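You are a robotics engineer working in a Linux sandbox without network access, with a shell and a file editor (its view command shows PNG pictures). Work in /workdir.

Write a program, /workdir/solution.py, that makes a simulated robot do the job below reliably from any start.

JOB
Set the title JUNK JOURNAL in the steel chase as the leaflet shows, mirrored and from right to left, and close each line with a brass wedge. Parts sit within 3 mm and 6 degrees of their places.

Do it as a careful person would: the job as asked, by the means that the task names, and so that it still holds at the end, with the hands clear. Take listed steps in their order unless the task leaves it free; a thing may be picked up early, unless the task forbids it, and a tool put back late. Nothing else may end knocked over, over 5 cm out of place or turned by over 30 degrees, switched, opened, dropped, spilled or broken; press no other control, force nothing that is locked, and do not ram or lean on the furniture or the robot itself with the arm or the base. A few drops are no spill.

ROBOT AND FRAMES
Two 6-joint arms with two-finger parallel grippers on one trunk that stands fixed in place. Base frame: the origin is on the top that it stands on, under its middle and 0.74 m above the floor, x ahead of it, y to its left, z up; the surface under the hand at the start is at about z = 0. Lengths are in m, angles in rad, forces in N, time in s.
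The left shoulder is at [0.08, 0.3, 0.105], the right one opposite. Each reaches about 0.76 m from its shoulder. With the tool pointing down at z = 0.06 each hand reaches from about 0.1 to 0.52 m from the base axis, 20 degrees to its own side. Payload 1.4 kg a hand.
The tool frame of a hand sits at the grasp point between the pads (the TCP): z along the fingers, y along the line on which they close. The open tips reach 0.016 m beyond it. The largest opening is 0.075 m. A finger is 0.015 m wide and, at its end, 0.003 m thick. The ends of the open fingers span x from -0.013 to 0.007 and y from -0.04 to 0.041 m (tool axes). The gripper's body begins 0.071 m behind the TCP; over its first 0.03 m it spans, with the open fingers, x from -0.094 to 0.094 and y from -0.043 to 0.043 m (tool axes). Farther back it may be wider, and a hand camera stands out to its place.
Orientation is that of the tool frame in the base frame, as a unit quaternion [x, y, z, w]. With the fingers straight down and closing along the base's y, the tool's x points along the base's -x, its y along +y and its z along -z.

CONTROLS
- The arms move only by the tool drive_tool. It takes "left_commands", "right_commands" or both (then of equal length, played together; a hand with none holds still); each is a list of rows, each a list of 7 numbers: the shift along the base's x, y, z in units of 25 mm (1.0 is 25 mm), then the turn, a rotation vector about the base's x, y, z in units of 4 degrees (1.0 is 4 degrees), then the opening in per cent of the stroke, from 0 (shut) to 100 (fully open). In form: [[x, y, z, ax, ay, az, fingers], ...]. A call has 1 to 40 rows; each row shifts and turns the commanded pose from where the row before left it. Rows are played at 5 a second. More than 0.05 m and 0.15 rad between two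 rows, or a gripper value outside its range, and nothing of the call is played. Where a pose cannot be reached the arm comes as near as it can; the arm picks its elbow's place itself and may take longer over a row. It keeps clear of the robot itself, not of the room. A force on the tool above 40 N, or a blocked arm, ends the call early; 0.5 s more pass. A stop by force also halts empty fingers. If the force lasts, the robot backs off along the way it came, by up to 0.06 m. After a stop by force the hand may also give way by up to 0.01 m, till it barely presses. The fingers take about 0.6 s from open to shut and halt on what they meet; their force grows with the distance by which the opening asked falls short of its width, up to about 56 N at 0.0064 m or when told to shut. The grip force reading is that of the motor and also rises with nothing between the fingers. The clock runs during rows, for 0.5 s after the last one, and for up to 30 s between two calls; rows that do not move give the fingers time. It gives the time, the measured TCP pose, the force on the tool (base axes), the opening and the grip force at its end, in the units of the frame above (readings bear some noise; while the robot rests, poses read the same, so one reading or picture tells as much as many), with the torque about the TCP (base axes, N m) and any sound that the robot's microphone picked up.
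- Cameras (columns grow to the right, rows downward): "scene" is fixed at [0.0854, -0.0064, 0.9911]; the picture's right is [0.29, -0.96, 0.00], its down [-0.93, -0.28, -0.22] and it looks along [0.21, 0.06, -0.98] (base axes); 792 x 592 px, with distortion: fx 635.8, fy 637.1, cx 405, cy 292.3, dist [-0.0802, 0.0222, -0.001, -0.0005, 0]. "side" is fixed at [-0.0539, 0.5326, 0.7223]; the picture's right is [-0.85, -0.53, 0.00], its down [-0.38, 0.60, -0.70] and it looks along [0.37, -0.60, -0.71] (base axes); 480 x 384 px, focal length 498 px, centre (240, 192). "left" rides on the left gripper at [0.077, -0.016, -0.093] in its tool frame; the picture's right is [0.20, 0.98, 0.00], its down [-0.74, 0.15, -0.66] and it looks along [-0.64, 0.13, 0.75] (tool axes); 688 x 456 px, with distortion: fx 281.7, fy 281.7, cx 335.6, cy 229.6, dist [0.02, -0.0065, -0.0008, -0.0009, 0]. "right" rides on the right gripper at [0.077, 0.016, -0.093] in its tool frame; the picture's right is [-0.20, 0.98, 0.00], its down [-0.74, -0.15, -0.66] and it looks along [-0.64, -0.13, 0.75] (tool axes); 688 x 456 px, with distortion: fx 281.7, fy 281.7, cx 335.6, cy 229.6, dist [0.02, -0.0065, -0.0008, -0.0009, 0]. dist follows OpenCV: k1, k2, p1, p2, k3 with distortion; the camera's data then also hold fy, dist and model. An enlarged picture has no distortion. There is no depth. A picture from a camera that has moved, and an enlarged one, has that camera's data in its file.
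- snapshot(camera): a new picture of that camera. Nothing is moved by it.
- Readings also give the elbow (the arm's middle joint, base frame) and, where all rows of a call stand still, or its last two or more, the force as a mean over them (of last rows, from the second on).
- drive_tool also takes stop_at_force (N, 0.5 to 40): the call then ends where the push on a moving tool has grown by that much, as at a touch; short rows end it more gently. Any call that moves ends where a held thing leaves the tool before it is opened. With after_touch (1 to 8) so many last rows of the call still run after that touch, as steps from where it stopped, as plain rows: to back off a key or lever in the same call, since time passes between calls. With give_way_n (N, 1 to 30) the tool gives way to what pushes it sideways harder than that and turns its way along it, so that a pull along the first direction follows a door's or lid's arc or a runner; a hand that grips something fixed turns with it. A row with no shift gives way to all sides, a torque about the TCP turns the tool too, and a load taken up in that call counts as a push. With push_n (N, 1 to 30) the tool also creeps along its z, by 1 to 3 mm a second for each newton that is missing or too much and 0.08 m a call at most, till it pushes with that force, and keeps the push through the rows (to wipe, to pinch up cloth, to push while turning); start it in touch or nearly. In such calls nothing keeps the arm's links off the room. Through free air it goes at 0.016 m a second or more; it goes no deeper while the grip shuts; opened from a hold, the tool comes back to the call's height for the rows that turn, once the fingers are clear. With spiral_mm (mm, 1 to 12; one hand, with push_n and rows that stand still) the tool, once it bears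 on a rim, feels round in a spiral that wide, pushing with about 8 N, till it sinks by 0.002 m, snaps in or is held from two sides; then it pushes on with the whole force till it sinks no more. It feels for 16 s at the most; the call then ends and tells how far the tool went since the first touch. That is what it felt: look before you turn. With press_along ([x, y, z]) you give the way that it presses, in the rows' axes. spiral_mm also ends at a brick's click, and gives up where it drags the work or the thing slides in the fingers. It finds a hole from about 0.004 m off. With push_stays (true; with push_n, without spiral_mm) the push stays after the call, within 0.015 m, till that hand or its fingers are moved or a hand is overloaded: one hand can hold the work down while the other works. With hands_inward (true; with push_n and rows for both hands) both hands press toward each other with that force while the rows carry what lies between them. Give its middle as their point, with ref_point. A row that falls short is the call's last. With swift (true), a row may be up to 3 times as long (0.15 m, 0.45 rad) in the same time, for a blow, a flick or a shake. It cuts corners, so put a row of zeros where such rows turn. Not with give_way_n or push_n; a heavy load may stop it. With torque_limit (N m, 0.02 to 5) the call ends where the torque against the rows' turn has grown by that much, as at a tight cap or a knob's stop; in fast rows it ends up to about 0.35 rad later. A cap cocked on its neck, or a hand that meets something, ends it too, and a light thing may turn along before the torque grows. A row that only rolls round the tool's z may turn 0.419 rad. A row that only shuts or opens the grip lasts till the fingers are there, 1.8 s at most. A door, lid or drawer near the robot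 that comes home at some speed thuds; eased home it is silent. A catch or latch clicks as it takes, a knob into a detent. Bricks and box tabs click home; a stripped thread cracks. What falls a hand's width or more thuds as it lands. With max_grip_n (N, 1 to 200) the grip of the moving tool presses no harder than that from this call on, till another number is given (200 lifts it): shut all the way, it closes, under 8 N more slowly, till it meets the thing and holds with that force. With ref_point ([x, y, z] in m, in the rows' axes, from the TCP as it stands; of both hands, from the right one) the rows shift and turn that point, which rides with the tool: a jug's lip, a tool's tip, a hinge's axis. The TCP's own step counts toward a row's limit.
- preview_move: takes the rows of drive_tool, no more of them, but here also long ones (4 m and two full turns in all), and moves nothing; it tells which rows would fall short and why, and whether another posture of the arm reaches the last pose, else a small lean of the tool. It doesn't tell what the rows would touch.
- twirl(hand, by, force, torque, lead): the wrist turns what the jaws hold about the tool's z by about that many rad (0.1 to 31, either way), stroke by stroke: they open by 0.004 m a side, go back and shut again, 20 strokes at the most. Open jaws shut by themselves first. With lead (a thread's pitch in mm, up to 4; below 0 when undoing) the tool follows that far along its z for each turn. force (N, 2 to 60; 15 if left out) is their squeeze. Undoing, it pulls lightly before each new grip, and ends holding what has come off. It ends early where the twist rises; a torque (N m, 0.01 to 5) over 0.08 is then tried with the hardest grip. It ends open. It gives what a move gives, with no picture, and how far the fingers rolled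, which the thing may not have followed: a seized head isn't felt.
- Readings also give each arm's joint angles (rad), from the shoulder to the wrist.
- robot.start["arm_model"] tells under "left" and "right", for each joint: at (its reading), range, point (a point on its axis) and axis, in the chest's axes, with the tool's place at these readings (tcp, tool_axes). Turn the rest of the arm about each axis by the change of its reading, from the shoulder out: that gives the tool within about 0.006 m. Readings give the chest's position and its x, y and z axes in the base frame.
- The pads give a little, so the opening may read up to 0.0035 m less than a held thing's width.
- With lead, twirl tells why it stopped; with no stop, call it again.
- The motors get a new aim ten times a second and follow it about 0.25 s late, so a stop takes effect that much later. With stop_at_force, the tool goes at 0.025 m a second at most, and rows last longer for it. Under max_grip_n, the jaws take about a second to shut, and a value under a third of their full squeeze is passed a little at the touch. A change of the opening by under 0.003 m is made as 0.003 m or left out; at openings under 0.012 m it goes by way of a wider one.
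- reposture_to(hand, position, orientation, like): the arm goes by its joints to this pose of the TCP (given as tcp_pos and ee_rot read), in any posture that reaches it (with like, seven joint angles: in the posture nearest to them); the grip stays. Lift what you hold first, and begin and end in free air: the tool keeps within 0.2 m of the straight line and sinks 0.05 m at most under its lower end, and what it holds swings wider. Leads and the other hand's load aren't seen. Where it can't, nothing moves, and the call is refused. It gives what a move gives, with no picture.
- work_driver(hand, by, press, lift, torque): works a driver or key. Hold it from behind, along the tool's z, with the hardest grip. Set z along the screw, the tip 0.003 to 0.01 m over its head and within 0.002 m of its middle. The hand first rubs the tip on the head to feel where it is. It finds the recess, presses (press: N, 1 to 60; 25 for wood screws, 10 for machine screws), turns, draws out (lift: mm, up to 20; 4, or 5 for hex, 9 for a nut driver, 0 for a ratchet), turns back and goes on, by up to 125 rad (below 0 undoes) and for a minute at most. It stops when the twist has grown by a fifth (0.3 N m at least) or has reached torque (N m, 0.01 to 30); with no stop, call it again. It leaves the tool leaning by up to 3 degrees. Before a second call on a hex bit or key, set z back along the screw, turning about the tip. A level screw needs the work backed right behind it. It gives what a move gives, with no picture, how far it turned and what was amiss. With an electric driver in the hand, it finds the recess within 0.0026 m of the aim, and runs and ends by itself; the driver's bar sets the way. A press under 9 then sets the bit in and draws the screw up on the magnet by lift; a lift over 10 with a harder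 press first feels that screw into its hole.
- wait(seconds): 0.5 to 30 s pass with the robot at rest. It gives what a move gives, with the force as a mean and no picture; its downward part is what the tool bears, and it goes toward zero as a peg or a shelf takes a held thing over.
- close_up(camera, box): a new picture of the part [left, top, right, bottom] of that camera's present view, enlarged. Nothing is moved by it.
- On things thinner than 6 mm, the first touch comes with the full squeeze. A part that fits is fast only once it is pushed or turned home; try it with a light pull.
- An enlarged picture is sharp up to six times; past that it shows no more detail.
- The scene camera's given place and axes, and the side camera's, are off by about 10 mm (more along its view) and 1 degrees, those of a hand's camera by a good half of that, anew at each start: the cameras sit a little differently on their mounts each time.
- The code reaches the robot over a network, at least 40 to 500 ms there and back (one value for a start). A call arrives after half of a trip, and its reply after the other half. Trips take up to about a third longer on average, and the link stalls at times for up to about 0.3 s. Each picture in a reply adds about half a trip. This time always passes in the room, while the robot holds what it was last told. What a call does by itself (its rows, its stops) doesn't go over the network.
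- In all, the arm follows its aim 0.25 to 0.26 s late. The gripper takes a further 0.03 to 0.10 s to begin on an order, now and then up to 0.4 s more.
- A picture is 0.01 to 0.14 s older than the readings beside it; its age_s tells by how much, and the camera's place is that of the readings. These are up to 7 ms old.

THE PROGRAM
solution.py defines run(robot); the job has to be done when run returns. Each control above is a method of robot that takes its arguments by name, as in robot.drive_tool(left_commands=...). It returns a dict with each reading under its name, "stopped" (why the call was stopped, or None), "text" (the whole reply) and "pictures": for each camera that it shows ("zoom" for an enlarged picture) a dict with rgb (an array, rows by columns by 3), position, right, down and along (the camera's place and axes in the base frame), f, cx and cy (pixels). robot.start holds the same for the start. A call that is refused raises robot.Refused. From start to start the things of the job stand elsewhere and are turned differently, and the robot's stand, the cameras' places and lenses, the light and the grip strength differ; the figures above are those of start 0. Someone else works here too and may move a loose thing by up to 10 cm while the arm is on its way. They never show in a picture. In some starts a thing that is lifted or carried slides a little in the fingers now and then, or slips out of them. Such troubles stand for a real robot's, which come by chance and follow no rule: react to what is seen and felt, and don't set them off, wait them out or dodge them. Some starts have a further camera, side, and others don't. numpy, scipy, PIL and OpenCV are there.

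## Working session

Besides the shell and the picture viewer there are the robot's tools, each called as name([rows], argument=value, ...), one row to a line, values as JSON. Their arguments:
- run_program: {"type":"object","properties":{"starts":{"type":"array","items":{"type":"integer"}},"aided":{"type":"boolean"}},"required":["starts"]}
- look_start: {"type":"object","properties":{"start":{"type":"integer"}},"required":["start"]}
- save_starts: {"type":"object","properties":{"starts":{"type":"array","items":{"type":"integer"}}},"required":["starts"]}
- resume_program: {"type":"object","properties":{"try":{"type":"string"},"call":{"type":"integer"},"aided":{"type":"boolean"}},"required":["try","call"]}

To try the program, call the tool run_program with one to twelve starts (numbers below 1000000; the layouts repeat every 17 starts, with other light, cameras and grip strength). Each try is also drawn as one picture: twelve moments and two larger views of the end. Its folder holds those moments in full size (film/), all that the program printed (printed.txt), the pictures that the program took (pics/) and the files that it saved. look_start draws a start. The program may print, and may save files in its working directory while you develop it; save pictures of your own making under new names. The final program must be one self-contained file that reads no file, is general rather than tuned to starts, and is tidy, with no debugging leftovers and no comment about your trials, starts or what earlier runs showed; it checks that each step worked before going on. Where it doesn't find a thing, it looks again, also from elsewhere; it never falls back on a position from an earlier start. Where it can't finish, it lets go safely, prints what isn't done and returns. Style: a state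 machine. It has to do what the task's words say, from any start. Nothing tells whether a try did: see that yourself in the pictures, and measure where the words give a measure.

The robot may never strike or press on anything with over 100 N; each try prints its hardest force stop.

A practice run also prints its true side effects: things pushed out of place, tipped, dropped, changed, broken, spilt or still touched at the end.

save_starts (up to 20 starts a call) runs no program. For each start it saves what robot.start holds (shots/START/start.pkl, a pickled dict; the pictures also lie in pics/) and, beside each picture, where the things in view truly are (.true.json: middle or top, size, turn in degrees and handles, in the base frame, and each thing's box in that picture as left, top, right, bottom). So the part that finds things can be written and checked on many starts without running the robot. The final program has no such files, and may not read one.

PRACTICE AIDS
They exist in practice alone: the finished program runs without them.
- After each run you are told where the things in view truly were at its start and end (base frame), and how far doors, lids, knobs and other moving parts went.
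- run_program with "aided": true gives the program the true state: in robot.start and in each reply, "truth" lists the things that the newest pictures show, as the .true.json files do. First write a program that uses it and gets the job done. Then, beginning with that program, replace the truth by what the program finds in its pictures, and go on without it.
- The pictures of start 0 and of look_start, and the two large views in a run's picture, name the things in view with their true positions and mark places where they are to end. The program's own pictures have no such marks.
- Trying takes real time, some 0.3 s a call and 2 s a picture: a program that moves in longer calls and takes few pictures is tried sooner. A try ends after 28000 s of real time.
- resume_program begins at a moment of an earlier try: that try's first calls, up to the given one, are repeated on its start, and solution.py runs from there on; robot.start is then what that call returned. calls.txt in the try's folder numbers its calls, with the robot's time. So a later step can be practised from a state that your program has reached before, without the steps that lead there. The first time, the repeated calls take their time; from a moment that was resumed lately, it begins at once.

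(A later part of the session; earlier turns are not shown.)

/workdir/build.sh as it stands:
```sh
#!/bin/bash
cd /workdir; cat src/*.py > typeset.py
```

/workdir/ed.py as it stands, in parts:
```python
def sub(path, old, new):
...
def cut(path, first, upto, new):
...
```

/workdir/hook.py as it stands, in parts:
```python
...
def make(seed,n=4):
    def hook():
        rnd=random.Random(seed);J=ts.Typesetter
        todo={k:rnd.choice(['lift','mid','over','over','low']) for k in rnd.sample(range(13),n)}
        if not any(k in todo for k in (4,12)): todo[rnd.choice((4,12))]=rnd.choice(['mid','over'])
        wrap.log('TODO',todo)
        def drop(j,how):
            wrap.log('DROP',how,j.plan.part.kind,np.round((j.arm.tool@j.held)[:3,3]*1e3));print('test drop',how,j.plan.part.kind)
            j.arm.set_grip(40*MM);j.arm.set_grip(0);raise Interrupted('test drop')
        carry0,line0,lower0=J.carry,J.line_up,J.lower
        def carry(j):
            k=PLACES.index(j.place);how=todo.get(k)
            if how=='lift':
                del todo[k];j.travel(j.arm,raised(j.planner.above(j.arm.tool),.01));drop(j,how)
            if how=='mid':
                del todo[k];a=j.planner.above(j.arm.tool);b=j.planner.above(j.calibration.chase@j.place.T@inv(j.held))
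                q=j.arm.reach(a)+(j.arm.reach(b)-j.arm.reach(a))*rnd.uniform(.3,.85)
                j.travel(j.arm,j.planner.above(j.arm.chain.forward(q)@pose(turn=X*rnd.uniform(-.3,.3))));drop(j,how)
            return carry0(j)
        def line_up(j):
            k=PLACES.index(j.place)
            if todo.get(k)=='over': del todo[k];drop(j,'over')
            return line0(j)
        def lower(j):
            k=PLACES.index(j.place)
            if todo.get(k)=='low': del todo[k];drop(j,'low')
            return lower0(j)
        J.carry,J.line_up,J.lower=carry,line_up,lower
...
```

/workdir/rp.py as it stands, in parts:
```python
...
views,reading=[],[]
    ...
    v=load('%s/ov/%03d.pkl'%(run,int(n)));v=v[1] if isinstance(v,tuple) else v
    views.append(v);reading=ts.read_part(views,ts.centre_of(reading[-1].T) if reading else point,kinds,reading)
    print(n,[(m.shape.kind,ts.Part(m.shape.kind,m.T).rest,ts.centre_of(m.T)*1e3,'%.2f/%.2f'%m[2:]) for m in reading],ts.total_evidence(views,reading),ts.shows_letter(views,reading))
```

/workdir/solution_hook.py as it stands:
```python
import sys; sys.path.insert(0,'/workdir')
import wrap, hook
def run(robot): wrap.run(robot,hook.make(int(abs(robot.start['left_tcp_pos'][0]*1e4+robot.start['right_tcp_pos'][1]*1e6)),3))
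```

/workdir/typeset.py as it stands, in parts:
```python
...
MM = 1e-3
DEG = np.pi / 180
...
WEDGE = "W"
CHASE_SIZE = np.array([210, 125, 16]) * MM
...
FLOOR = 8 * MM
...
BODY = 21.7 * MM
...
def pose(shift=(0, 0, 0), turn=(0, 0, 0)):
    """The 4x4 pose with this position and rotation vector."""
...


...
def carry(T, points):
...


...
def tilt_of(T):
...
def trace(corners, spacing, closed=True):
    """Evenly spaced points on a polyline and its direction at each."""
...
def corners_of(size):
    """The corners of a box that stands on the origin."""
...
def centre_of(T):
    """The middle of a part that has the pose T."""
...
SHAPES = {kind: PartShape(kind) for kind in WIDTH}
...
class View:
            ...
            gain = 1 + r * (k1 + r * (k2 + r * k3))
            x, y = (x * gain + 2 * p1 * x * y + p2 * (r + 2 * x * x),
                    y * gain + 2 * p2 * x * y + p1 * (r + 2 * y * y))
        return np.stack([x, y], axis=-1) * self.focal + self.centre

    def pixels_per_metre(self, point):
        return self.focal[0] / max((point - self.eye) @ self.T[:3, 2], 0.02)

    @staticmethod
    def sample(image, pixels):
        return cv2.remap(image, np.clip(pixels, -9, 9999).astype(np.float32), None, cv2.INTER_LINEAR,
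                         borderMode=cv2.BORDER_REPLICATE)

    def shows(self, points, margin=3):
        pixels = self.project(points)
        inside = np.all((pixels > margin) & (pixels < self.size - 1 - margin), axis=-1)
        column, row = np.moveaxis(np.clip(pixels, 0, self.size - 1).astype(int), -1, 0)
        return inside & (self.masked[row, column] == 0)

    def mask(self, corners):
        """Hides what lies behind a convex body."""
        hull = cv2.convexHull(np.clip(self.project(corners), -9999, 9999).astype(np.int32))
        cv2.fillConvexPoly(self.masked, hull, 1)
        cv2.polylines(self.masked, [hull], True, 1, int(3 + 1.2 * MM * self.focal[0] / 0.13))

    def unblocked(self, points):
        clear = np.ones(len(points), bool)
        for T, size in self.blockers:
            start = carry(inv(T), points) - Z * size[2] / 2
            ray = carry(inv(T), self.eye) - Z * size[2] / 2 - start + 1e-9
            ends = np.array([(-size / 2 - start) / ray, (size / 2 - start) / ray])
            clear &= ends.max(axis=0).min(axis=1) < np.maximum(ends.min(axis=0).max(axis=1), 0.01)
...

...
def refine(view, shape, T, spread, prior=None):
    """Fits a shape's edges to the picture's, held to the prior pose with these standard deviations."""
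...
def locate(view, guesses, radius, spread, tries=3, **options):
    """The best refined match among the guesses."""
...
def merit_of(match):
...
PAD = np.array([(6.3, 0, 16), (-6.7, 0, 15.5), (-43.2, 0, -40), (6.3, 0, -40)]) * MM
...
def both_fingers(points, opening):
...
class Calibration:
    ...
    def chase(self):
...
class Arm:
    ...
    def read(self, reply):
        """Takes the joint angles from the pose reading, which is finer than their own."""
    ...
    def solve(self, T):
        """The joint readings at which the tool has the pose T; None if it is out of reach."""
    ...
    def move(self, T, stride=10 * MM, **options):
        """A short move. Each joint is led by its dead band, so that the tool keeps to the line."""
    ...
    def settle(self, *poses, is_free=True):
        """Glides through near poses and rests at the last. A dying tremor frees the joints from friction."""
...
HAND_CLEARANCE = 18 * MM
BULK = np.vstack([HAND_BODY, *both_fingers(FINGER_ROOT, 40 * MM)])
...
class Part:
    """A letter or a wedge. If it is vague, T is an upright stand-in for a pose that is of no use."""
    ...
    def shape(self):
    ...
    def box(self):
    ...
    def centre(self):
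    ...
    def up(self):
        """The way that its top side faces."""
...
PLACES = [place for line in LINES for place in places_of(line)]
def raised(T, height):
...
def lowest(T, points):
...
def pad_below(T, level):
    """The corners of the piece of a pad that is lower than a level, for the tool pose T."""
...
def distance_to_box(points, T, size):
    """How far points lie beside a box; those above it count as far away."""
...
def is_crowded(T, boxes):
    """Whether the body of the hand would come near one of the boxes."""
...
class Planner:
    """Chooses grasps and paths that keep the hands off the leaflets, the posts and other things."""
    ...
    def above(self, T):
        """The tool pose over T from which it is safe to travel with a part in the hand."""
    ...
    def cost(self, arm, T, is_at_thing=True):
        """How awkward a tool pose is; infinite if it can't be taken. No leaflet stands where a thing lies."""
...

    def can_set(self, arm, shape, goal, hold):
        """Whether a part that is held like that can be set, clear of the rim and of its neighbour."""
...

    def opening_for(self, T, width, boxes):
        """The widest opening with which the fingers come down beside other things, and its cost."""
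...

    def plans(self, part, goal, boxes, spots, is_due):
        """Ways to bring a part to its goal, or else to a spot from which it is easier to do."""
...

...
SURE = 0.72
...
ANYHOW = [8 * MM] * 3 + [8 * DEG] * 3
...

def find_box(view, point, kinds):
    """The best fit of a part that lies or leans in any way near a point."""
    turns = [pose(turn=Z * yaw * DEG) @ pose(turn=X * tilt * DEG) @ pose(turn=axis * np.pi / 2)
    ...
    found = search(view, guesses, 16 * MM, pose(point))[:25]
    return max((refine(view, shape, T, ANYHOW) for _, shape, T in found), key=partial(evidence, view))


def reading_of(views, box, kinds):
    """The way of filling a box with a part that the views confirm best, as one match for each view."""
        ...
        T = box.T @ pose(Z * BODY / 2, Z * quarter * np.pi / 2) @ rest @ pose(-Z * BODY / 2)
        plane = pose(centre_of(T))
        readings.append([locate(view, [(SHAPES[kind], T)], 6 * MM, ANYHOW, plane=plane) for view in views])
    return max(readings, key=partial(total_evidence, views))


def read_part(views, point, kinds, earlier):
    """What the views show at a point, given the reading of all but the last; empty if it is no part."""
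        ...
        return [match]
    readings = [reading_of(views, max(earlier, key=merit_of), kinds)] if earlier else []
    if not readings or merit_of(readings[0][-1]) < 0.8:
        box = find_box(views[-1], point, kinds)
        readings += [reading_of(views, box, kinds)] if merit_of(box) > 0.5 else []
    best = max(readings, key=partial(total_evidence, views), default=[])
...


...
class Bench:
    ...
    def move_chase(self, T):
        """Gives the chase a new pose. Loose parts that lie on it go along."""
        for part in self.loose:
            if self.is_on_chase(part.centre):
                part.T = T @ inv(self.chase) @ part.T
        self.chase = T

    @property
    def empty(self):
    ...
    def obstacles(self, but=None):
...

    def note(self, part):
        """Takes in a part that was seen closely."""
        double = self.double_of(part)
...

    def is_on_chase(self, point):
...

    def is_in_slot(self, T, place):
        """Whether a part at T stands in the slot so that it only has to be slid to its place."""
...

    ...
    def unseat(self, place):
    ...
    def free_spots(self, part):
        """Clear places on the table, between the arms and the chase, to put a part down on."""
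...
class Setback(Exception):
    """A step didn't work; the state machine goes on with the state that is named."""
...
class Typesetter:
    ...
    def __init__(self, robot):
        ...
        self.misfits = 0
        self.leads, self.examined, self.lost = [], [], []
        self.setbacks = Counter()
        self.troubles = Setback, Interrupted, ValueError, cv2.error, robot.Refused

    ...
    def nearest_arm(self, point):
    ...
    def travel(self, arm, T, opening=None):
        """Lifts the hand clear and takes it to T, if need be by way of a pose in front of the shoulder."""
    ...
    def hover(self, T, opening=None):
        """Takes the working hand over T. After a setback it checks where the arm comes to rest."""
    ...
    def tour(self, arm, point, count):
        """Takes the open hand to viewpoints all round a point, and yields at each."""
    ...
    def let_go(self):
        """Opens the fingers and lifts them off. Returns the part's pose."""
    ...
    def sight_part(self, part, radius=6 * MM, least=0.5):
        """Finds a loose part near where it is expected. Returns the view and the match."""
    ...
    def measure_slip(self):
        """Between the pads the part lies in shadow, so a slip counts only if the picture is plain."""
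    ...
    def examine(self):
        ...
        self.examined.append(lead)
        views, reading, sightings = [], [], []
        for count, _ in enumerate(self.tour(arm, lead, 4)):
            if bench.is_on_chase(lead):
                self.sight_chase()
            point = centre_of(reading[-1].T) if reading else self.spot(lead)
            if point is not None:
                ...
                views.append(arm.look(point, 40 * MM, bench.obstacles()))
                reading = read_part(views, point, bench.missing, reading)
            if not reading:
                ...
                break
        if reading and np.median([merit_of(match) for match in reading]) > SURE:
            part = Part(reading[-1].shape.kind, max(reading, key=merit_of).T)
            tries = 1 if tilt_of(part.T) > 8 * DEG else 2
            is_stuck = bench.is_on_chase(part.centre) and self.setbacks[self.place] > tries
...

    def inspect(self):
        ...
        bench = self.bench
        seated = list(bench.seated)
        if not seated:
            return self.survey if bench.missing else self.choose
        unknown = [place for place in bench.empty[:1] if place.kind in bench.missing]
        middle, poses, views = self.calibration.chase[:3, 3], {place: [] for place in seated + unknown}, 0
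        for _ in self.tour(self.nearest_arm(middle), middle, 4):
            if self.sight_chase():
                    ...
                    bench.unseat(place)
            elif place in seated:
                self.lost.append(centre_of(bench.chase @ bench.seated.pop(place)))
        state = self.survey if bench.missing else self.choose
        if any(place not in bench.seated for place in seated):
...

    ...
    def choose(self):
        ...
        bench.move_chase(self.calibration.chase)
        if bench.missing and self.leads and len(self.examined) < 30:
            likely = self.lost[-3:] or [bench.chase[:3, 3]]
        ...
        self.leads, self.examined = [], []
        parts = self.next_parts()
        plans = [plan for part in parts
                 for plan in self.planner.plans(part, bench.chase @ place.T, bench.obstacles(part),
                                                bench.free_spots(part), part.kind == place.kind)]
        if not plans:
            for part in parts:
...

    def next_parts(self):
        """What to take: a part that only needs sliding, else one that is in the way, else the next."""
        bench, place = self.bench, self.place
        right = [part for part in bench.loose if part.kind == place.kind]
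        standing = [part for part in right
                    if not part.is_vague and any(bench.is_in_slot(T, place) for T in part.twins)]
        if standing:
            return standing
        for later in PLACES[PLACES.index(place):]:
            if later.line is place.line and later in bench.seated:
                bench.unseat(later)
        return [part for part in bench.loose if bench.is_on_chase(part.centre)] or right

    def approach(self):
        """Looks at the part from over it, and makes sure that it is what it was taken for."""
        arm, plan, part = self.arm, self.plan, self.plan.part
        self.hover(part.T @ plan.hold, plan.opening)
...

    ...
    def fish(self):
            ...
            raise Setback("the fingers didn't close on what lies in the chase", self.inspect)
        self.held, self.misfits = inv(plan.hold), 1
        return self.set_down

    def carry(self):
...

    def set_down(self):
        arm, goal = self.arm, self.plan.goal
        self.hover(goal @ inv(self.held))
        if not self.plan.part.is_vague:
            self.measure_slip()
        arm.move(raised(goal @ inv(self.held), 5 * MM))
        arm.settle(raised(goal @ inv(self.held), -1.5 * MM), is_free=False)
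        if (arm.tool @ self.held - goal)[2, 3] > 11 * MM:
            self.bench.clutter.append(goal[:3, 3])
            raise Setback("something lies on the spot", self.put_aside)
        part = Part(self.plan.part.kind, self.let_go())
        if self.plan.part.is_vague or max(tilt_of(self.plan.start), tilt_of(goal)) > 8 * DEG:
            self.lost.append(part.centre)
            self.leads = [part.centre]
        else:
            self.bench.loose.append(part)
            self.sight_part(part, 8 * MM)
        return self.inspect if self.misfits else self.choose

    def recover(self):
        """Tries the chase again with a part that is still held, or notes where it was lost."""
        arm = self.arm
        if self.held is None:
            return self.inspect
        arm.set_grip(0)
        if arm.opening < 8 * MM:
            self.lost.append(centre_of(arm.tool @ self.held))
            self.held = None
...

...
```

```bash
cd /workdir && grep -E "^1(205|221|232|246)\." runs/034_start175/log.txt | cut -c1-250; for p in "(206,136,15)" "(200,140,15)" "(208,132,15)" "(199,133,15)"; do python rp.py start175 R "$p" 246,247,248,249 | cut -c1-260; done
```

```text
1205.2    pic 243 examine  call 573
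1205.2    pic 244 examine  call 576
1205.2 LOOSE A0(497,-135,0|71) N0(481,-41,0|81) L0(256,-72,0|0) W0(356,-175,0|44) missing {'R': 1} leads [[206.0, 136.0], [200.0, -9.0], [246.0, 214.0]]
1205.2 == choose 8 left cpu 127 call 576
1205.2 == examine 8 left cpu 127 call 576
1221.9    pic 246 examine R 1.00/0.54 W 0.62/1.00 call 580
1232.8    pic 247 examine R 0.76/1.00 call 583
1246.2    pic 248 examine R 1.00/1.00 call 586
1246.2    pic 249 examine R 1.00/1.00 call 589
1246.2 LOOSE A0(497,-135,0|71) N0(481,-41,0|81) L0(256,-72,0|0) W0(356,-175,0|44) missing {'R': 1} leads [[200.0, -9.0], [246.0, 214.0], [238.0, -63.0]]
1246.2 == choose 8 left cpu 146 call 589
1246.2 == examine 8 right cpu 146 call 589
246 [('R', 1, array([206.28, 134.74,  36.07]), '1.00/0.54')] 123.0 False
247 [('R', 1, array([206.29, 134.77,  36.1 ]), '1.00/0.54'), ('R', 1, array([198.03, 138.21,  38.14]), '0.46/1.00')] 114.0 False
248 [('R', 1, array([206.29, 134.77,  36.09]), '1.00/0.54'), ('R', 1, array([197.93, 138.18,  38.15]), '0.46/1.00'), ('R', 1, array([208.02, 133.87,  36.35]), '0.33/1.00')] 72.0 False
249 [('R', 3, array([203.32, 137.58,   8.53]), '1.00/1.00'), ('R', 3, array([201.68, 137.56,  29.86]), '0.40/1.00'), ('R', 3, array([207.61, 129.52,  36.28]), '0.26/1.00'), ('R', 3, array([206.08, 135.31,  10.22]), '1.00/1.00')] 115.0 False
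246 [('R', 1, array([206.27, 134.75,  36.09]), '1.00/0.54')] 123.0 False
247 [('R', 1, array([206.29, 134.77,  36.1 ]), '1.00/0.54'), ('R', 1, array([198.06, 138.22,  38.13]), '0.46/1.00')] 114.0 False
248 [('R', 1, array([206.3 , 134.77,  36.09]), '1.00/0.54'), ('R', 1, array([197.95, 138.18,  38.15]), '0.46/1.00'), ('R', 1, array([208.04, 133.82,  36.3 ]), '0.33/1.00')] 72.0 False
249 [('R', 4, array([203.31, 137.59,   8.53]), '1.00/1.00'), ('R', 4, array([201.59, 137.53,  29.76]), '0.41/1.00'), ('R', 4, array([207.63, 129.51,  36.28]), '0.26/1.00'), ('R', 4, array([206.08, 135.31,  10.2 ]), '1.00/1.00')] 119.0 False
246 [('R', 2, array([206.29, 134.74,  36.09]), '1.00/0.54')] 123.0 False
247 [('R', 2, array([206.31, 134.77,  36.11]), '1.00/0.54'), ('R', 2, array([198.06, 138.22,  38.11]), '0.46/1.00')] 114.0 False
248 [('R', 2, array([206.3 , 134.76,  36.11]), '1.00/0.54'), ('R', 2, array([198.11, 138.23,  38.1 ]), '0.46/1.00'), ('R', 2, array([208.09, 133.64,  36.05]), '0.33/1.00')] 72.0 False
249 [('R', 3, array([203.32, 137.59,   8.55]), '1.00/1.00'), ('R', 3, array([201.83, 137.62,  29.69]), '0.40/1.00'), ('R', 3, array([207.62, 129.51,  36.29]), '0.26/1.00'), ('R', 3, array([206.08, 135.31,  10.2 ]), '1.00/1.00')] 115.0 False
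246 [('R', 2, array([206.29, 134.75,  36.1 ]), '1.00/0.54')] 123.0 False
247 [('R', 2, array([206.31, 134.76,  36.11]), '1.00/0.54'), ('R', 2, array([198.1 , 138.23,  38.13]), '0.46/1.00')] 114.0 False
248 [('R', 2, array([206.3 , 134.76,  36.1 ]), '1.00/0.54'), ('R', 2, array([198.05, 138.22,  38.12]), '0.46/1.00'), ('R', 2, array([208.03, 133.83,  36.34]), '0.33/1.00')] 72.0 False
249 [('R', 3, array([203.32, 137.59,   8.54]), '1.00/1.00'), ('R', 3, array([201.7 , 137.56,  29.76]), '0.40/1.00'), ('R', 3, array([207.62, 129.5 ,  36.28]), '0.26/1.00'), ('R', 3, array([206.08, 135.31,  10.21]), '1.00/1.00')] 115.0 False
```

```bash
cd /workdir && L=runs/034_start182/log.txt; n=$(grep -n "the held thing left" $L | head -1 | cut -d: -f1); sed -n "$((n-42)),$((n+6))p" $L | grep -vE "pic |held \[" | cut -c1-190; echo ...; n=$(grep -n "STOPPED.*force" $L | head -1 | cut -d: -f1); sed -n "$((n-22)),$((n+14))p" $L | grep -v "seat "| cut -c1-230
```

```text
1180.1    seat J [ 0.9  0.2 -0.4] 0.76/1.00
1180.1    seat J None 0.44/0.48
1180.1    seat O [-1.1  0.6 -0.2] 0.86/0.89
1184.7 chase True [353.2  57.9  -0.4  -0.4   0.3 -77.7] ekf [354.5  58.  -77.4] off [ -1.9  14.1 -20.4  12.7 -13.3   7.1]
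1184.7    seat J [ 0.8 -0.6  0.4] 0.78/0.88
1184.7    seat J [ 0.8 -0.4 -0.4] 0.88/0.48
1184.7    seat O [-1.1 -0.  -0.1] 1.00/0.90
1191.7 chase True [353.6  57.8   0.6  -0.5   0.1 -77.7] ekf [354.6  58.1 -77.4] off [ -1.9  14.3 -20.5  12.4 -12.8   7.3]
1191.7    seat J [ 0.3 -0.2 -0.6] 0.72/1.00
1191.7    seat J [ 0.1  0.1 -0.3] 0.84/0.76
1191.7    seat O [-1.7  0.4 -0.1] 0.83/0.97
1197.7 chase True [354.4  54.4   3.9  -0.6  -0.9 -77.4] ekf [353.7  58.6 -77.4] off [ -3.6  11.1 -12.1  11.6 -14.9   8.3]
1197.7    seat J [ 0.5 -1.  -0.7] 0.80/0.88
1197.7    seat J [ 0.6 -0.6 -0.5] 0.94/0.74
1197.7    seat O [-1.2 -0.2  0. ] 0.90/0.90
1197.7 INSPECTED J[ 0.7 -0.4 -0.5] J[ 0.6 -0.4 -0.4] O[-1.2  0.2 -0.1]
1197.7 == choose 1 left cpu 119 call 716
1197.7 PLAN N left cost 3.4 detour to [215.  76.   0.   0.   0.  30.] from [383.4  64.7   8.   -0.   -0.  102.4] hold [  -1.1    0.   -26.2   -0.    -0.  -180. ] open 41
1197.7 == approach 1 left cpu 120 call 718
1208.9    settle err [ 0.4 -0.5  0.2  0.4 -0.  -0.3] F [-1.3  0.5 -1. ]
1208.9 chase True [352.8  60.2   0.   -0.1   0.1 -77.4] ekf [353.5  58.8 -77.4] off [ -3.2  10.7 -11.8  11.  -14.9   8.4]
1208.9 part [381.8  67.2   8.4   0.3   0.2 102.7] hold err [ -3.8   1.4 -43.5  -0.4  -0.4   0.3] TRUE  n  [0.382, 0.069, 0.019] yaw -76.0 tilt 0
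1208.9 == grasp 1 left cpu 120 call 723
1211.4    move err [ 0.7 -0.7  1.3 -0.1 -0.1 -0. ] F [ 0.4 -1.3  0. ]
1216.5    settle err [ 1.  -0.9  2.  -0.1 -0.2  0.1] F [-1.1  1.7  0. ]
1216.5 part [381.4  65.3   8.   -0.   -0.1 102.8] hold err [ 0.7  1.6 -2.3  0.3 -0.2  0.2] TRUE  n  [0.382, 0.069, 0.019] yaw -76.0 tilt 0
1220.7    settle err [ 0.5  0.3 -0.3 -0.1 -0.  -0. ] F [-0.2 -0.1 -0.2]
1220.7 part [381.2  64.9   8.2  -0.3  -0.4 102.9] hold err [0.5 0.9 0.5 0.2 0.  0. ] TRUE  n  [0.382, 0.069, 0.019] yaw -76.0 tilt 0
1222.9    grip 24.6 force 51.8
1222.9 == set_down 1 left cpu 121 call 729
1225.1    move err [ 0.2  1.3 -4.7  0.4  0.3 -0.2] F [ 0.3  0.8 -1.6]
1228.9 STOPPED stopped in row 15 (left hand): the held thing left the tool; the commanded pose is now the measured one
1228.9 PRINT set_down: stopped in row 15 (left hand): the held thing left the tool; the commanded pose is now the measured one
1228.9 == recover 1 left cpu 121 call 733
1230.5    grip 0.0 force 30.0
1230.5 == inspect 1 left cpu 121 call 734
1235.7    grip 75.0 force 0.1
...
1259.9 PLAN K left cost 3.5 detour to [320.  216.7   0.    0.    0.    0. ] from [378.5  87.3   8.    0.    0.  -77.9] hold [  3.9   0.  -27.1   0.  -10.    0. ] open 41
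1259.9 == approach 1 left cpu 132 call 775
1288.3    settle err [-0.7  0.2 -2.   0.2  0.3 -0. ] F [ 1.4 -0.4  0.6]
1288.3    pic 332 approach C 0.99/0.69 call 779
1288.3 chase True [352.3  58.8   0.2   0.   -0.1 -77.4] ekf [353.2  59.4 -77.4] off [ -3.4   8.2  -9.   10.4 -15.6   8.2]
1288.3    pic 333 approach C 0.87/0.45 K 0.84/0.77 call 780
1288.3 part [376.9  87.8   8.4  -0.1   0.4 -77.9] hold err [ -3.4   0.2 -39.2  -0.    0.6  -0.5] TRUE  k  [0.377, 0.09, 0.019] yaw -77.0 tilt 0
1288.3 == grasp 1 left cpu 133 call 780
1290.8    move err [-0.5  0.6  2.2 -0.1 -0.  -0.1] F [0.4 0.3 0.6]
1295.9    settle err [ 0.5  0.4  2.4 -0.4 -0.4  0.1] F [ 0.2 -0.1  0.3]
1295.9    pic 334 grasp C 0.86/0.25 K 0.72/0.87 call 783
1295.9 part [376.8  87.8   8.6  -0.5   0.4 -77.8] hold err [-0.2  0.5 -2.2 -0.8 -0.2  0.2] TRUE  k  [0.377, 0.09, 0.019] yaw -77.0 tilt 0
1300.1    settle err [ 0.3  0.8 -0.7  0.1  0.   0.1] F [-0.6 -0.5 -0.4]
1300.1    pic 335 grasp C 0.85/0.25 K 0.70/0.85 call 785
1300.1 part [376.6  87.7   8.6  -1.    0.5 -77.9] hold err [ 0.7  0.5  0.7 -0.3  0.3  0.2] TRUE  k  [0.377, 0.09, 0.019] yaw -77.0 tilt 0
1302.3    grip 24.6 force 51.7
1302.3 == set_down 1 left cpu 133 call 786
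1304.3    move err [-0.8  1.9 -4.2  0.5  0.5 -0.2] F [ 0.3  0.3 -2. ]
1311.9    settle err [-0.9  0.3 -1.8  0.   0.3 -0. ] F [-0.7  0.  -0.6]
1311.9 held [ 0.  -0.1  5.6  0.  54.6 -0. ] kept 0.34/0.61 best 0.75 SLIP [ 1.  -0.1  5.4  0.  54.9 -0. ] open 24.6 TRUE wed [0.301, 0.218, 0.055] yaw 1.0 tilt 1
1311.9    pic 336 set_down hK 0.75/0.71 call 792
1320.0    move err [ 0.1 -7.3  9.5  2.3  1.4  1.8] F [-10.4   5.2  30.4]
1323.5 STOPPED stopped in row 15 (left hand): the force on the tool passed its limit at 48 N (the readings are from after the stop); the commanded pose is now the measured one
1323.5 PRINT set_down: stopped in row 15 (left hand): the force on the tool passed its limit at 48 N (the readings are from after the stop); the commanded pose is now the measured one
1323.5 == recover 1 left cpu 133 call 794
1325.0    grip 24.6 force 52.4
1325.0 == put_aside 1 left cpu 133 call 795
1325.0 == set_down 1 left cpu 133 call 795
1328.2    move err [-2.5  3.2 -5.8 -0.6  1.   0.3] F [ 1.2  0.4 -2.1]
1333.5    settle err [-3.   3.3 -5.  -1.   1.   0.2] F [-0.2  0.2 -0.9]
1333.5 held [-0.   0.1 -0.   0.   0.  -0. ] kept 0.64/0.71 best 0.64  open 24.6 TRUE wed [0.312, 0.226, 0.041] yaw 1.0 tilt 34
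1333.5    pic 337 set_down hK 0.64/0.71 call 801
1335.8    move err [-0.3  0.7 -1.  -0.4  0.3  0.2] F [ 0.2 -0.2  0. ]
1340.0    settle err [-0.  -0.5  0.2 -0.   0.2 -0.1] F [ 0.   0.  -2.1]
1341.7    grip 33.6 force 0.2
1344.1    move err [ 2.  -0.9  2.5  0.2 -0.9 -0.3] F [ 0.3  1.2 -0.2]
1344.1 == inspect 1 left cpu 134 call 805
```

```bash
cd /workdir && L=runs/034_start182/log.txt; awk '/DROP mid U/{f=1} f' $L | grep -E "PRINT|PLAN|DROP|seat U|INSPECTED" | head -24 | cut -c1-190; echo ...; awk '/approach: W isn/{f=1} f' $L | grep -E "PRINT|PLAN|LOOSE.*missing \{\}" | sed -E 's/LOOSE.*( U[0-9]\([^)]*\)).*missing/LOOSE \1 missing/' | cut -c1-190 | tail -14
```

```text
 782.5 DROP mid U [387.  46.  47.]
 786.0 PRINT carry: test drop
 794.3    seat U None 0.26/1.00
 794.3    seat U None 0.23/0.89
 799.2    seat U None 0.23/0.92
 799.2    seat U None 0.24/0.89
 806.2    seat U None 0.26/0.81
 806.2    seat U None 0.33/0.90
 811.0    seat U None 0.25/0.82
 811.0    seat U None 0.29/0.87
 811.0 PRINT inspect: a part doesn't sit in its place
1074.9 PLAN U left cost 0.1 final from [388.8  45.5  31.4  -0.8   0.4  -4.8] hold [  4.5   0.  -27.1   0.  -10.    0. ] open 41
1118.4 PRINT line_up: the part doesn't come in line with the slot
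1133.7 PRINT line_up: the part doesn't come in line with the slot
1148.9 PRINT line_up: the part doesn't come in line with the slot
1197.7 INSPECTED J[ 0.7 -0.4 -0.5] J[ 0.6 -0.4 -0.4] O[-1.2  0.2 -0.1]
1197.7 PLAN N left cost 3.4 detour to [215.  76.   0.   0.   0.  30.] from [383.4  64.7   8.   -0.   -0.  102.4] hold [  -1.1    0.   -26.2   -0.    -0.  -180. ] open 41
1228.9 PRINT set_down: stopped in row 15 (left hand): the held thing left the tool; the commanded pose is now the measured one
1252.8 INSPECTED J[ 0.6 -0.3 -0.1] J[ 0.6 -0.4 -0.4] O[-1.2  0.2 -0.2]
1259.9 PLAN K left cost 3.5 detour to [320.  216.7   0.    0.    0.    0. ] from [378.5  87.3   8.    0.    0.  -77.9] hold [  3.9   0.  -27.1   0.  -10.    0. ] open 41
1323.5 PRINT set_down: stopped in row 15 (left hand): the force on the tool passed its limit at 48 N (the readings are from after the stop); the commanded pose is now the measured one
1370.5 INSPECTED J[ 0.6 -0.3  0.1] J[ 0.6 -0.4 -0.3] O[-1.2  0.2 -0.1]
1380.2 PLAN W left cost 3.6 detour to [ 215.   146.6    0.    -0.    -0.  -120. ] from [373.9 104.4   8.    0.    0.  -77.1] hold [ -0.   -1.1 -26.2  -0.    0.  -90. ] open 30
1406.1 PRINT approach: W isn't where it was seen
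...
1406.1 PRINT approach: W isn't where it was seen
1542.9 LOOSE  U5(579,36,34|-161) missing {} leads [[200.0, 59.0], [203.0, 39.0], [420.0, 59.0]]
1542.9 PLAN U left cost 0.4 final from [250.8   3.9   4.4  -0.7   0.4  -0.2] hold [  5.2   0.  -27.4   0.  -20.    0. ] open 41
1601.9 PLAN N left cost 0.1 final from [244.9  90.5   0.    0.    0.  -78.3] hold [  3.3   0.  -27.1   0.  -10.    0. ] open 41
1674.8 PLAN K left cost 0.1 final from [351.  214.6   0.    0.    0.    5.5] hold [  3.9   0.  -27.1   0.  -10.    0. ] open 41
1734.8 PLAN W right cost 2.1 final from [ 266.6 -201.8    0.    -0.    -0.  -121. ] hold [  -1.7    0.   -27.2  -46.6   -0.  -173.9] open 41
1841.2 PLAN U left cost 8.9 detour to [ 250.    15.1   16.5   -0.  -137.9  115.7] from [ 579.3   36.5   34.  -170.3    7.9  -41.9] hold [   0.    -6.     0.7 -104.1 -104.1  -37.9] open 36
1876.3 PRINT grasp: U isn't where it was seen
2304.9 PRINT choose: no U is in reach
2708.8 PRINT choose: no U is in reach
3102.1 PRINT choose: no U is in reach
3115.5 PRINT Not set: U of JOURNAL, R of JOURNAL, N of JOURNAL, A of JOURNAL, L of JOURNAL, W of JOURNAL
```

```bash
cd /workdir && rm -rf src_034 && cp -r src src_034 && python - <<'E'
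from ed import *
# --- grounded readings
sub('b','''def find_box(view, point, kinds):
    """The best fit of a part that lies or leans in any way near a point."""''','''def grounded(match, ceiling):
    """A wrong face of a part can fit too, at a wrong distance. So a match counts only if it rests low."""
    foot = lowest(match.T, corners_of(match.shape.size))
    return match if -14 * MM < foot < ceiling + 14 * MM else match._replace(support=0.0)


def find_box(view, point, kinds, ceiling):
    """The best fit of a part that lies or leans in any way near a point."""''')
sub('b','''    return max((refine(view, shape, T, ANYHOW) for _, shape, T in found), key=partial(evidence, view))
''','''    matches = [grounded(refine(view, shape, T, ANYHOW), ceiling) for _, shape, T in found]
    return max(matches, key=partial(evidence, view))
''')
sub('b','def reading_of(views, box, kinds):','def reading_of(views, box, kinds, ceiling):')
sub('b','''        plane = pose(centre_of(T))
        readings.append([locate(view, [(SHAPES[kind], T)], 6 * MM, ANYHOW, plane=plane) for view in views])
''','''        guesses, plane = [(SHAPES[kind], T)], pose(centre_of(T))
        matches = [locate(view, guesses, 6 * MM, ANYHOW, plane=plane) for view in views]
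        readings.append([grounded(match, ceiling) for match in matches])
''')
sub('b','def read_part(views, point, kinds, earlier):','def read_part(views, point, kinds, ceiling, earlier):')
sub('b','max(earlier, key=merit_of), kinds)]','max(earlier, key=merit_of), kinds, ceiling)]')
sub('b','find_box(views[-1], point, kinds)','find_box(views[-1], point, kinds, ceiling)')
sub('b','reading_of(views, box, kinds)] if','reading_of(views, box, kinds, ceiling)] if')
sub('b','''        for part in self.loose:
            if self.is_on_chase(part.centre):
                part.T = T @ inv(self.chase) @ part.T
        self.chase = T
''','''        for part in self.strays:
            part.T = T @ inv(self.chase) @ part.T
        self.chase = T

    @property
    def strays(self):
        return [part for part in self.loose if self.is_on_chase(part.centre)]
''')
sub('b','''    def note(self, part):
''','''    def part_of(self, reading):
        """The part that a reading shows, or None. The leaflets' drawings look like parts that lean or lie."""
        if not reading:
            return None
        part, least = Part(reading[-1].shape.kind, max(reading, key=merit_of).T), SURE
        if part.centre[0] > Planner.FAR_EDGE and not self.is_on_chase(part.centre):
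            if part.up[2] < np.cos(10 * DEG):
                return None
            least = 0.85 if part.rest or part.kind == WEDGE else SURE
        return part if np.median([merit_of(match) for match in reading]) > least else None

    def note(self, part):
''')
# --- examine
sub('j','''        views, reading, sightings = [], [], []
        for count, _ in enumerate(self.tour(arm, lead, 4)):
            if bench.is_on_chase(lead):
''','''        views, reading, sightings = [], [], []
        ceiling = FLOOR + BODY if distance_to_box(lead[None] * [1, 1, 0], bench.chase, CHASE_SIZE) < BODY else 0
        for count, _ in enumerate(self.tour(arm, lead, 4)):
            if bench.is_on_chase(lead):
''')
sub('j','read_part(views, point, bench.missing, reading)','read_part(views, point, bench.missing, ceiling, reading)')
sub('j','''        if reading and np.median([merit_of(match) for match in reading]) > SURE:
            part = Part(reading[-1].shape.kind, max(reading, key=merit_of).T)
            tries''','''        part = bench.part_of(reading)
        if part:
            tries''')
# --- hidden places
sub('j','''        self.leads, self.examined, self.lost = [], [], []
''','''        self.leads, self.examined, self.lost = [], [], []
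        self.hidden = set()
''')
sub('j','''        seated = list(bench.seated)
        if not seated:
            return self.survey if bench.missing else self.choose
        unknown = [place for place in bench.empty[:1] if place.kind in bench.missing]
''','''        seated = list(bench.seated)
        unknown = [place for place in bench.empty
                   if place in self.hidden or place is self.place and place.kind in bench.missing]
        if not seated and not unknown:
            return self.survey if bench.missing else self.choose
''')
sub('j','''            elif place in seated:
                self.lost''','''            elif place in seated:
                self.hidden.add(place)
                self.lost''')
sub('j','if bench.missing and self.leads and len(self.examined) < 30:','if bench.missing and self.leads and len(self.examined) < 30 and not bench.strays:')
sub('j','''        parts = self.next_parts()
        plans = [plan for part in parts
                 for plan in self.planner.plans(part, bench.chase @ place.T, bench.obstacles(part),
                                                bench.free_spots(part), part.kind == place.kind)]
''','''        parts, is_due = self.next_parts()
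        plans = [plan for part in parts
                 for plan in self.planner.plans(part, bench.chase @ place.T, bench.obstacles(part),
                                                bench.free_spots(part), is_due)]
''')
cut('j','    def next_parts(self):','    def approach(self):','''    def next_parts(self):
        """What to take, and whether it may be set at once. Parts that are in the way come first."""
        bench, place = self.bench, self.place
        right = [part for part in bench.loose if part.kind == place.kind]
        standing = [part for part in right
                    if not part.is_vague and any(bench.is_in_slot(T, place) for T in part.twins)]
        if standing:
            return standing, True
        if place in self.hidden and bench.strays:
            return bench.strays, False
        for later in PLACES[PLACES.index(place):]:
            if right and later.line is place.line and later in bench.seated:
                bench.unseat(later)
        return bench.strays or right, len(bench.strays) < 2 and all(part in right for part in bench.strays)

''')
# --- set_down
cut('j','    def set_down(self):','    def recover(self):','''    def set_down(self):
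        """Puts the held part on the table. One that may have tipped over there is examined anew."""
        arm, bench, plan = self.arm, self.bench, self.plan
        planned = plan.goal @ plan.hold
        self.hover(planned)
        if not plan.part.is_vague:
            self.measure_slip()
        T = plan.goal @ inv(self.held)
        if not self.planner.has_room(arm, T, bench.obstacles()):
            T = raised(planned, max(0, -lowest(planned @ self.held, corners_of(plan.part.shape.size))))
        arm.move(raised(T, 5 * MM))
        if (arm.tool - T)[2, 3] < 13 * MM:
            arm.settle(raised(T, -1.5 * MM), is_free=False)
        if (arm.tool - T)[2, 3] > 11 * MM:
            bench.clutter.append(plan.goal[:3, 3])
            raise Setback("something lies on the spot", self.put_aside)
        part = Part(plan.part.kind, self.let_go())
        state = self.inspect if self.misfits or bench.is_on_chase(plan.start[:3, 3]) else self.choose
        if plan.part.is_vague or max(tilt_of(plan.start), tilt_of(part.T)) > 8 * DEG:
            self.lost.append(part.centre)
            self.leads = [part.centre]
        else:
            bench.loose.append(part)
            self.sight_part(part, 8 * MM)
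        return state

''')
sub('j','self.held, self.misfits = inv(plan.hold), 1','self.held = inv(plan.hold)')
sub('p','''    def can_set(self, arm''','''    @staticmethod
    def has_room(arm, T, boxes):
        """Whether the hand can take the pose T without coming near the table or one of the boxes."""
        is_high = lowest(T, BULK) > HAND_CLEARANCE / 2 and lowest(T, PAD) > 0
        return is_high and not is_crowded(T, boxes) and arm.solve(T) is not None

    def can_set(self, arm''')
cut('p','    def opening_for(self','    def plans(self','''    @staticmethod
    def opening_for(T, width, boxes):
        """The widest opening with which the fingers come down beside other things, and the grasp's cost."""
        if is_crowded(T, boxes):
            return width, np.inf
        pad = pad_below(T, lowest(T, PAD) + 15 * MM)
        outline = carry(inv(T), np.vstack([trace(pad, 3 * MM)[0], pad]))
        boxes = [box for box in boxes if norm(box[0][:2, 3] - T[:2, 3]) < 0.06 + norm(box[1]) / 2]

        def gap(play):
            fingers = np.vstack([np.vstack(both_fingers(outline + Y * thick, width + 2 * play))
                                 for thick in (0, 5 * MM)])
            return min((distance_to_box(carry(T, fingers), *box) for box in boxes), default=1)

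        play = next((play for play in (8 * MM, 6 * MM, 4 * MM) if gap(play) > play / 2), 2.5 * MM)
        pinches_neighbour = gap(-2 * MM) < 0
        return width + 2 * play, 50 * (8 * MM - play) + 600 * max(0, MM - gap(play)) + 2 * pinches_neighbour

''')
E
./build.sh && python lint.py; awk 'length>110' typeset.py; sed -i 's/kinds,reading)/kinds,float(sys.argv[5]) if len(sys.argv)>5 else 0,reading)/' rp.py; for p in "(206,136,15)" "(200,140,15)"; do python rp.py start175 R "$p" 246,247,248,249 | cut -c1-260; done; python rp.py start175 R "(590,45,15)" 284
```

```text
unused arg outline eye
undefined set()
        ceiling = FLOOR + BODY if distance_to_box(lead[None] * [1, 1, 0], bench.chase, CHASE_SIZE) < BODY else 0
246 [('R', 3, array([203.42, 136.65,   8.2 ]), '1.00/1.00')] 78.0 False
247 [('R', 3, array([203.4 , 136.68,   8.2 ]), '1.00/1.00'), ('R', 3, array([202.63, 137.43,   9.09]), '0.94/1.00')] 188.0 False
248 [('R', 4, array([203.39, 136.69,   8.19]), '1.00/1.00'), ('R', 4, array([202.62, 137.43,   9.09]), '0.93/1.00'), ('R', 4, array([204.47, 137.46,   9.48]), '0.98/1.00')] 309.0 False
249 [('R', 3, array([203.39, 136.7 ,   8.19]), '1.00/1.00'), ('R', 3, array([202.62, 137.43,   9.09]), '0.94/1.00'), ('R', 3, array([204.47, 137.46,   9.48]), '0.98/1.00'), ('R', 3, array([206.12, 135.23,  10.25]), '1.00/1.00')] 437.0 False
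246 [('R', 3, array([203.42, 136.65,   8.2 ]), '1.00/1.00')] 78.0 False
247 [('R', 4, array([203.38, 136.73,   8.15]), '1.00/1.00'), ('R', 4, array([202.62, 137.43,   9.09]), '0.93/1.00')] 186.0 False
248 [('R', 4, array([203.39, 136.7 ,   8.18]), '1.00/1.00'), ('R', 4, array([202.62, 137.43,   9.09]), '0.93/1.00'), ('R', 4, array([204.47, 137.46,   9.49]), '0.98/1.00')] 309.0 False
249 [('R', 4, array([203.39, 136.71,   8.18]), '1.00/1.00'), ('R', 4, array([202.62, 137.43,   9.09]), '0.93/1.00'), ('R', 4, array([204.47, 137.46,   9.49]), '0.98/1.00'), ('R', 4, array([206.13, 135.23,  10.26]), '0.98/1.00')] 431.0 False
284 [('R', 3, array([591.72,  53.33,   8.64]), '0.72/1.00')] 72.0 False
```

```bash
cd /workdir && python - <<'E'
from ed import *
sub('j','''        ceiling = FLOOR + BODY if distance_to_box(lead[None] * [1, 1, 0], bench.chase, CHASE_SIZE) < BODY else 0
''','')
sub('j','read_part(views, point, bench.missing, ceiling, reading)','read_part(views, point, bench.missing, bench.ceiling_at(lead), reading)')
sub('b','''    def is_in_slot(self''','''    def ceiling_at(self, point):
        """The highest level on which a part may rest near a point."""
        is_near_chase = distance_to_box(point[None] * [1, 1, 0], self.chase, CHASE_SIZE) < BODY
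        return FLOOR + BODY if is_near_chase else 0

    def is_in_slot(self''')
sub('j','''        if bench.missing and self.leads and len(self.examined) < 30 and not bench.strays:
            likely = self.lost[-3:] or [bench.chase[:3, 3]]
            self.leads.sort(key=lambda lead: norm(lead - likely, axis=1).min())
            self.arm = self.nearest_arm(self.leads[0])
            return self.examine if self.arm.is_calibrated else self.calibrate
        self.leads, self.examined = [], []
''','''        if not bench.missing or len(self.examined) >= 30:
            self.leads, self.examined = [], []
        if self.leads and not bench.strays:
            likely = self.lost[-3:] or [bench.chase[:3, 3]]
            self.leads.sort(key=lambda lead: norm(lead - likely, axis=1).min())
            self.arm = self.nearest_arm(self.leads[0])
            return self.examine if self.arm.is_calibrated else self.calibrate
''')
sub('j','''            self.leads = [part.centre]
''','''            self.leads, self.examined = [part.centre], []
''')
E
./build.sh && python lint.py; awk 'length>110' typeset.py
python - <<'E'
import re
s=open('/workdir/hook.py').read()
if 'ontop' not in s:
    s=s.replace("rnd.choice(['lift','mid','over','over','low'])","rnd.choice(['mid','mid','over','ontop','ontop'])")
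    s=s.replace("            return carry0(j)\n","""            if how=='ontop':
                del todo[k]
                if j.bench.seated:
                    p=rnd.choice(list(j.bench.seated));T=j.calibration.chase@p.T@pose([rnd.uniform(-.01,.01),rnd.uniform(-.006,.006),0])@inv(j.held)
                    try: j.travel(j.arm,j.planner.above(T))
                    except Interrupted: return carry0(j)
                    drop(j,how)
            return carry0(j)
""")
    open('/workdir/hook.py','w').write(s)
E
cp solution_hook.py solution.py
```

```text
unused arg outline eye
undefined set()
```

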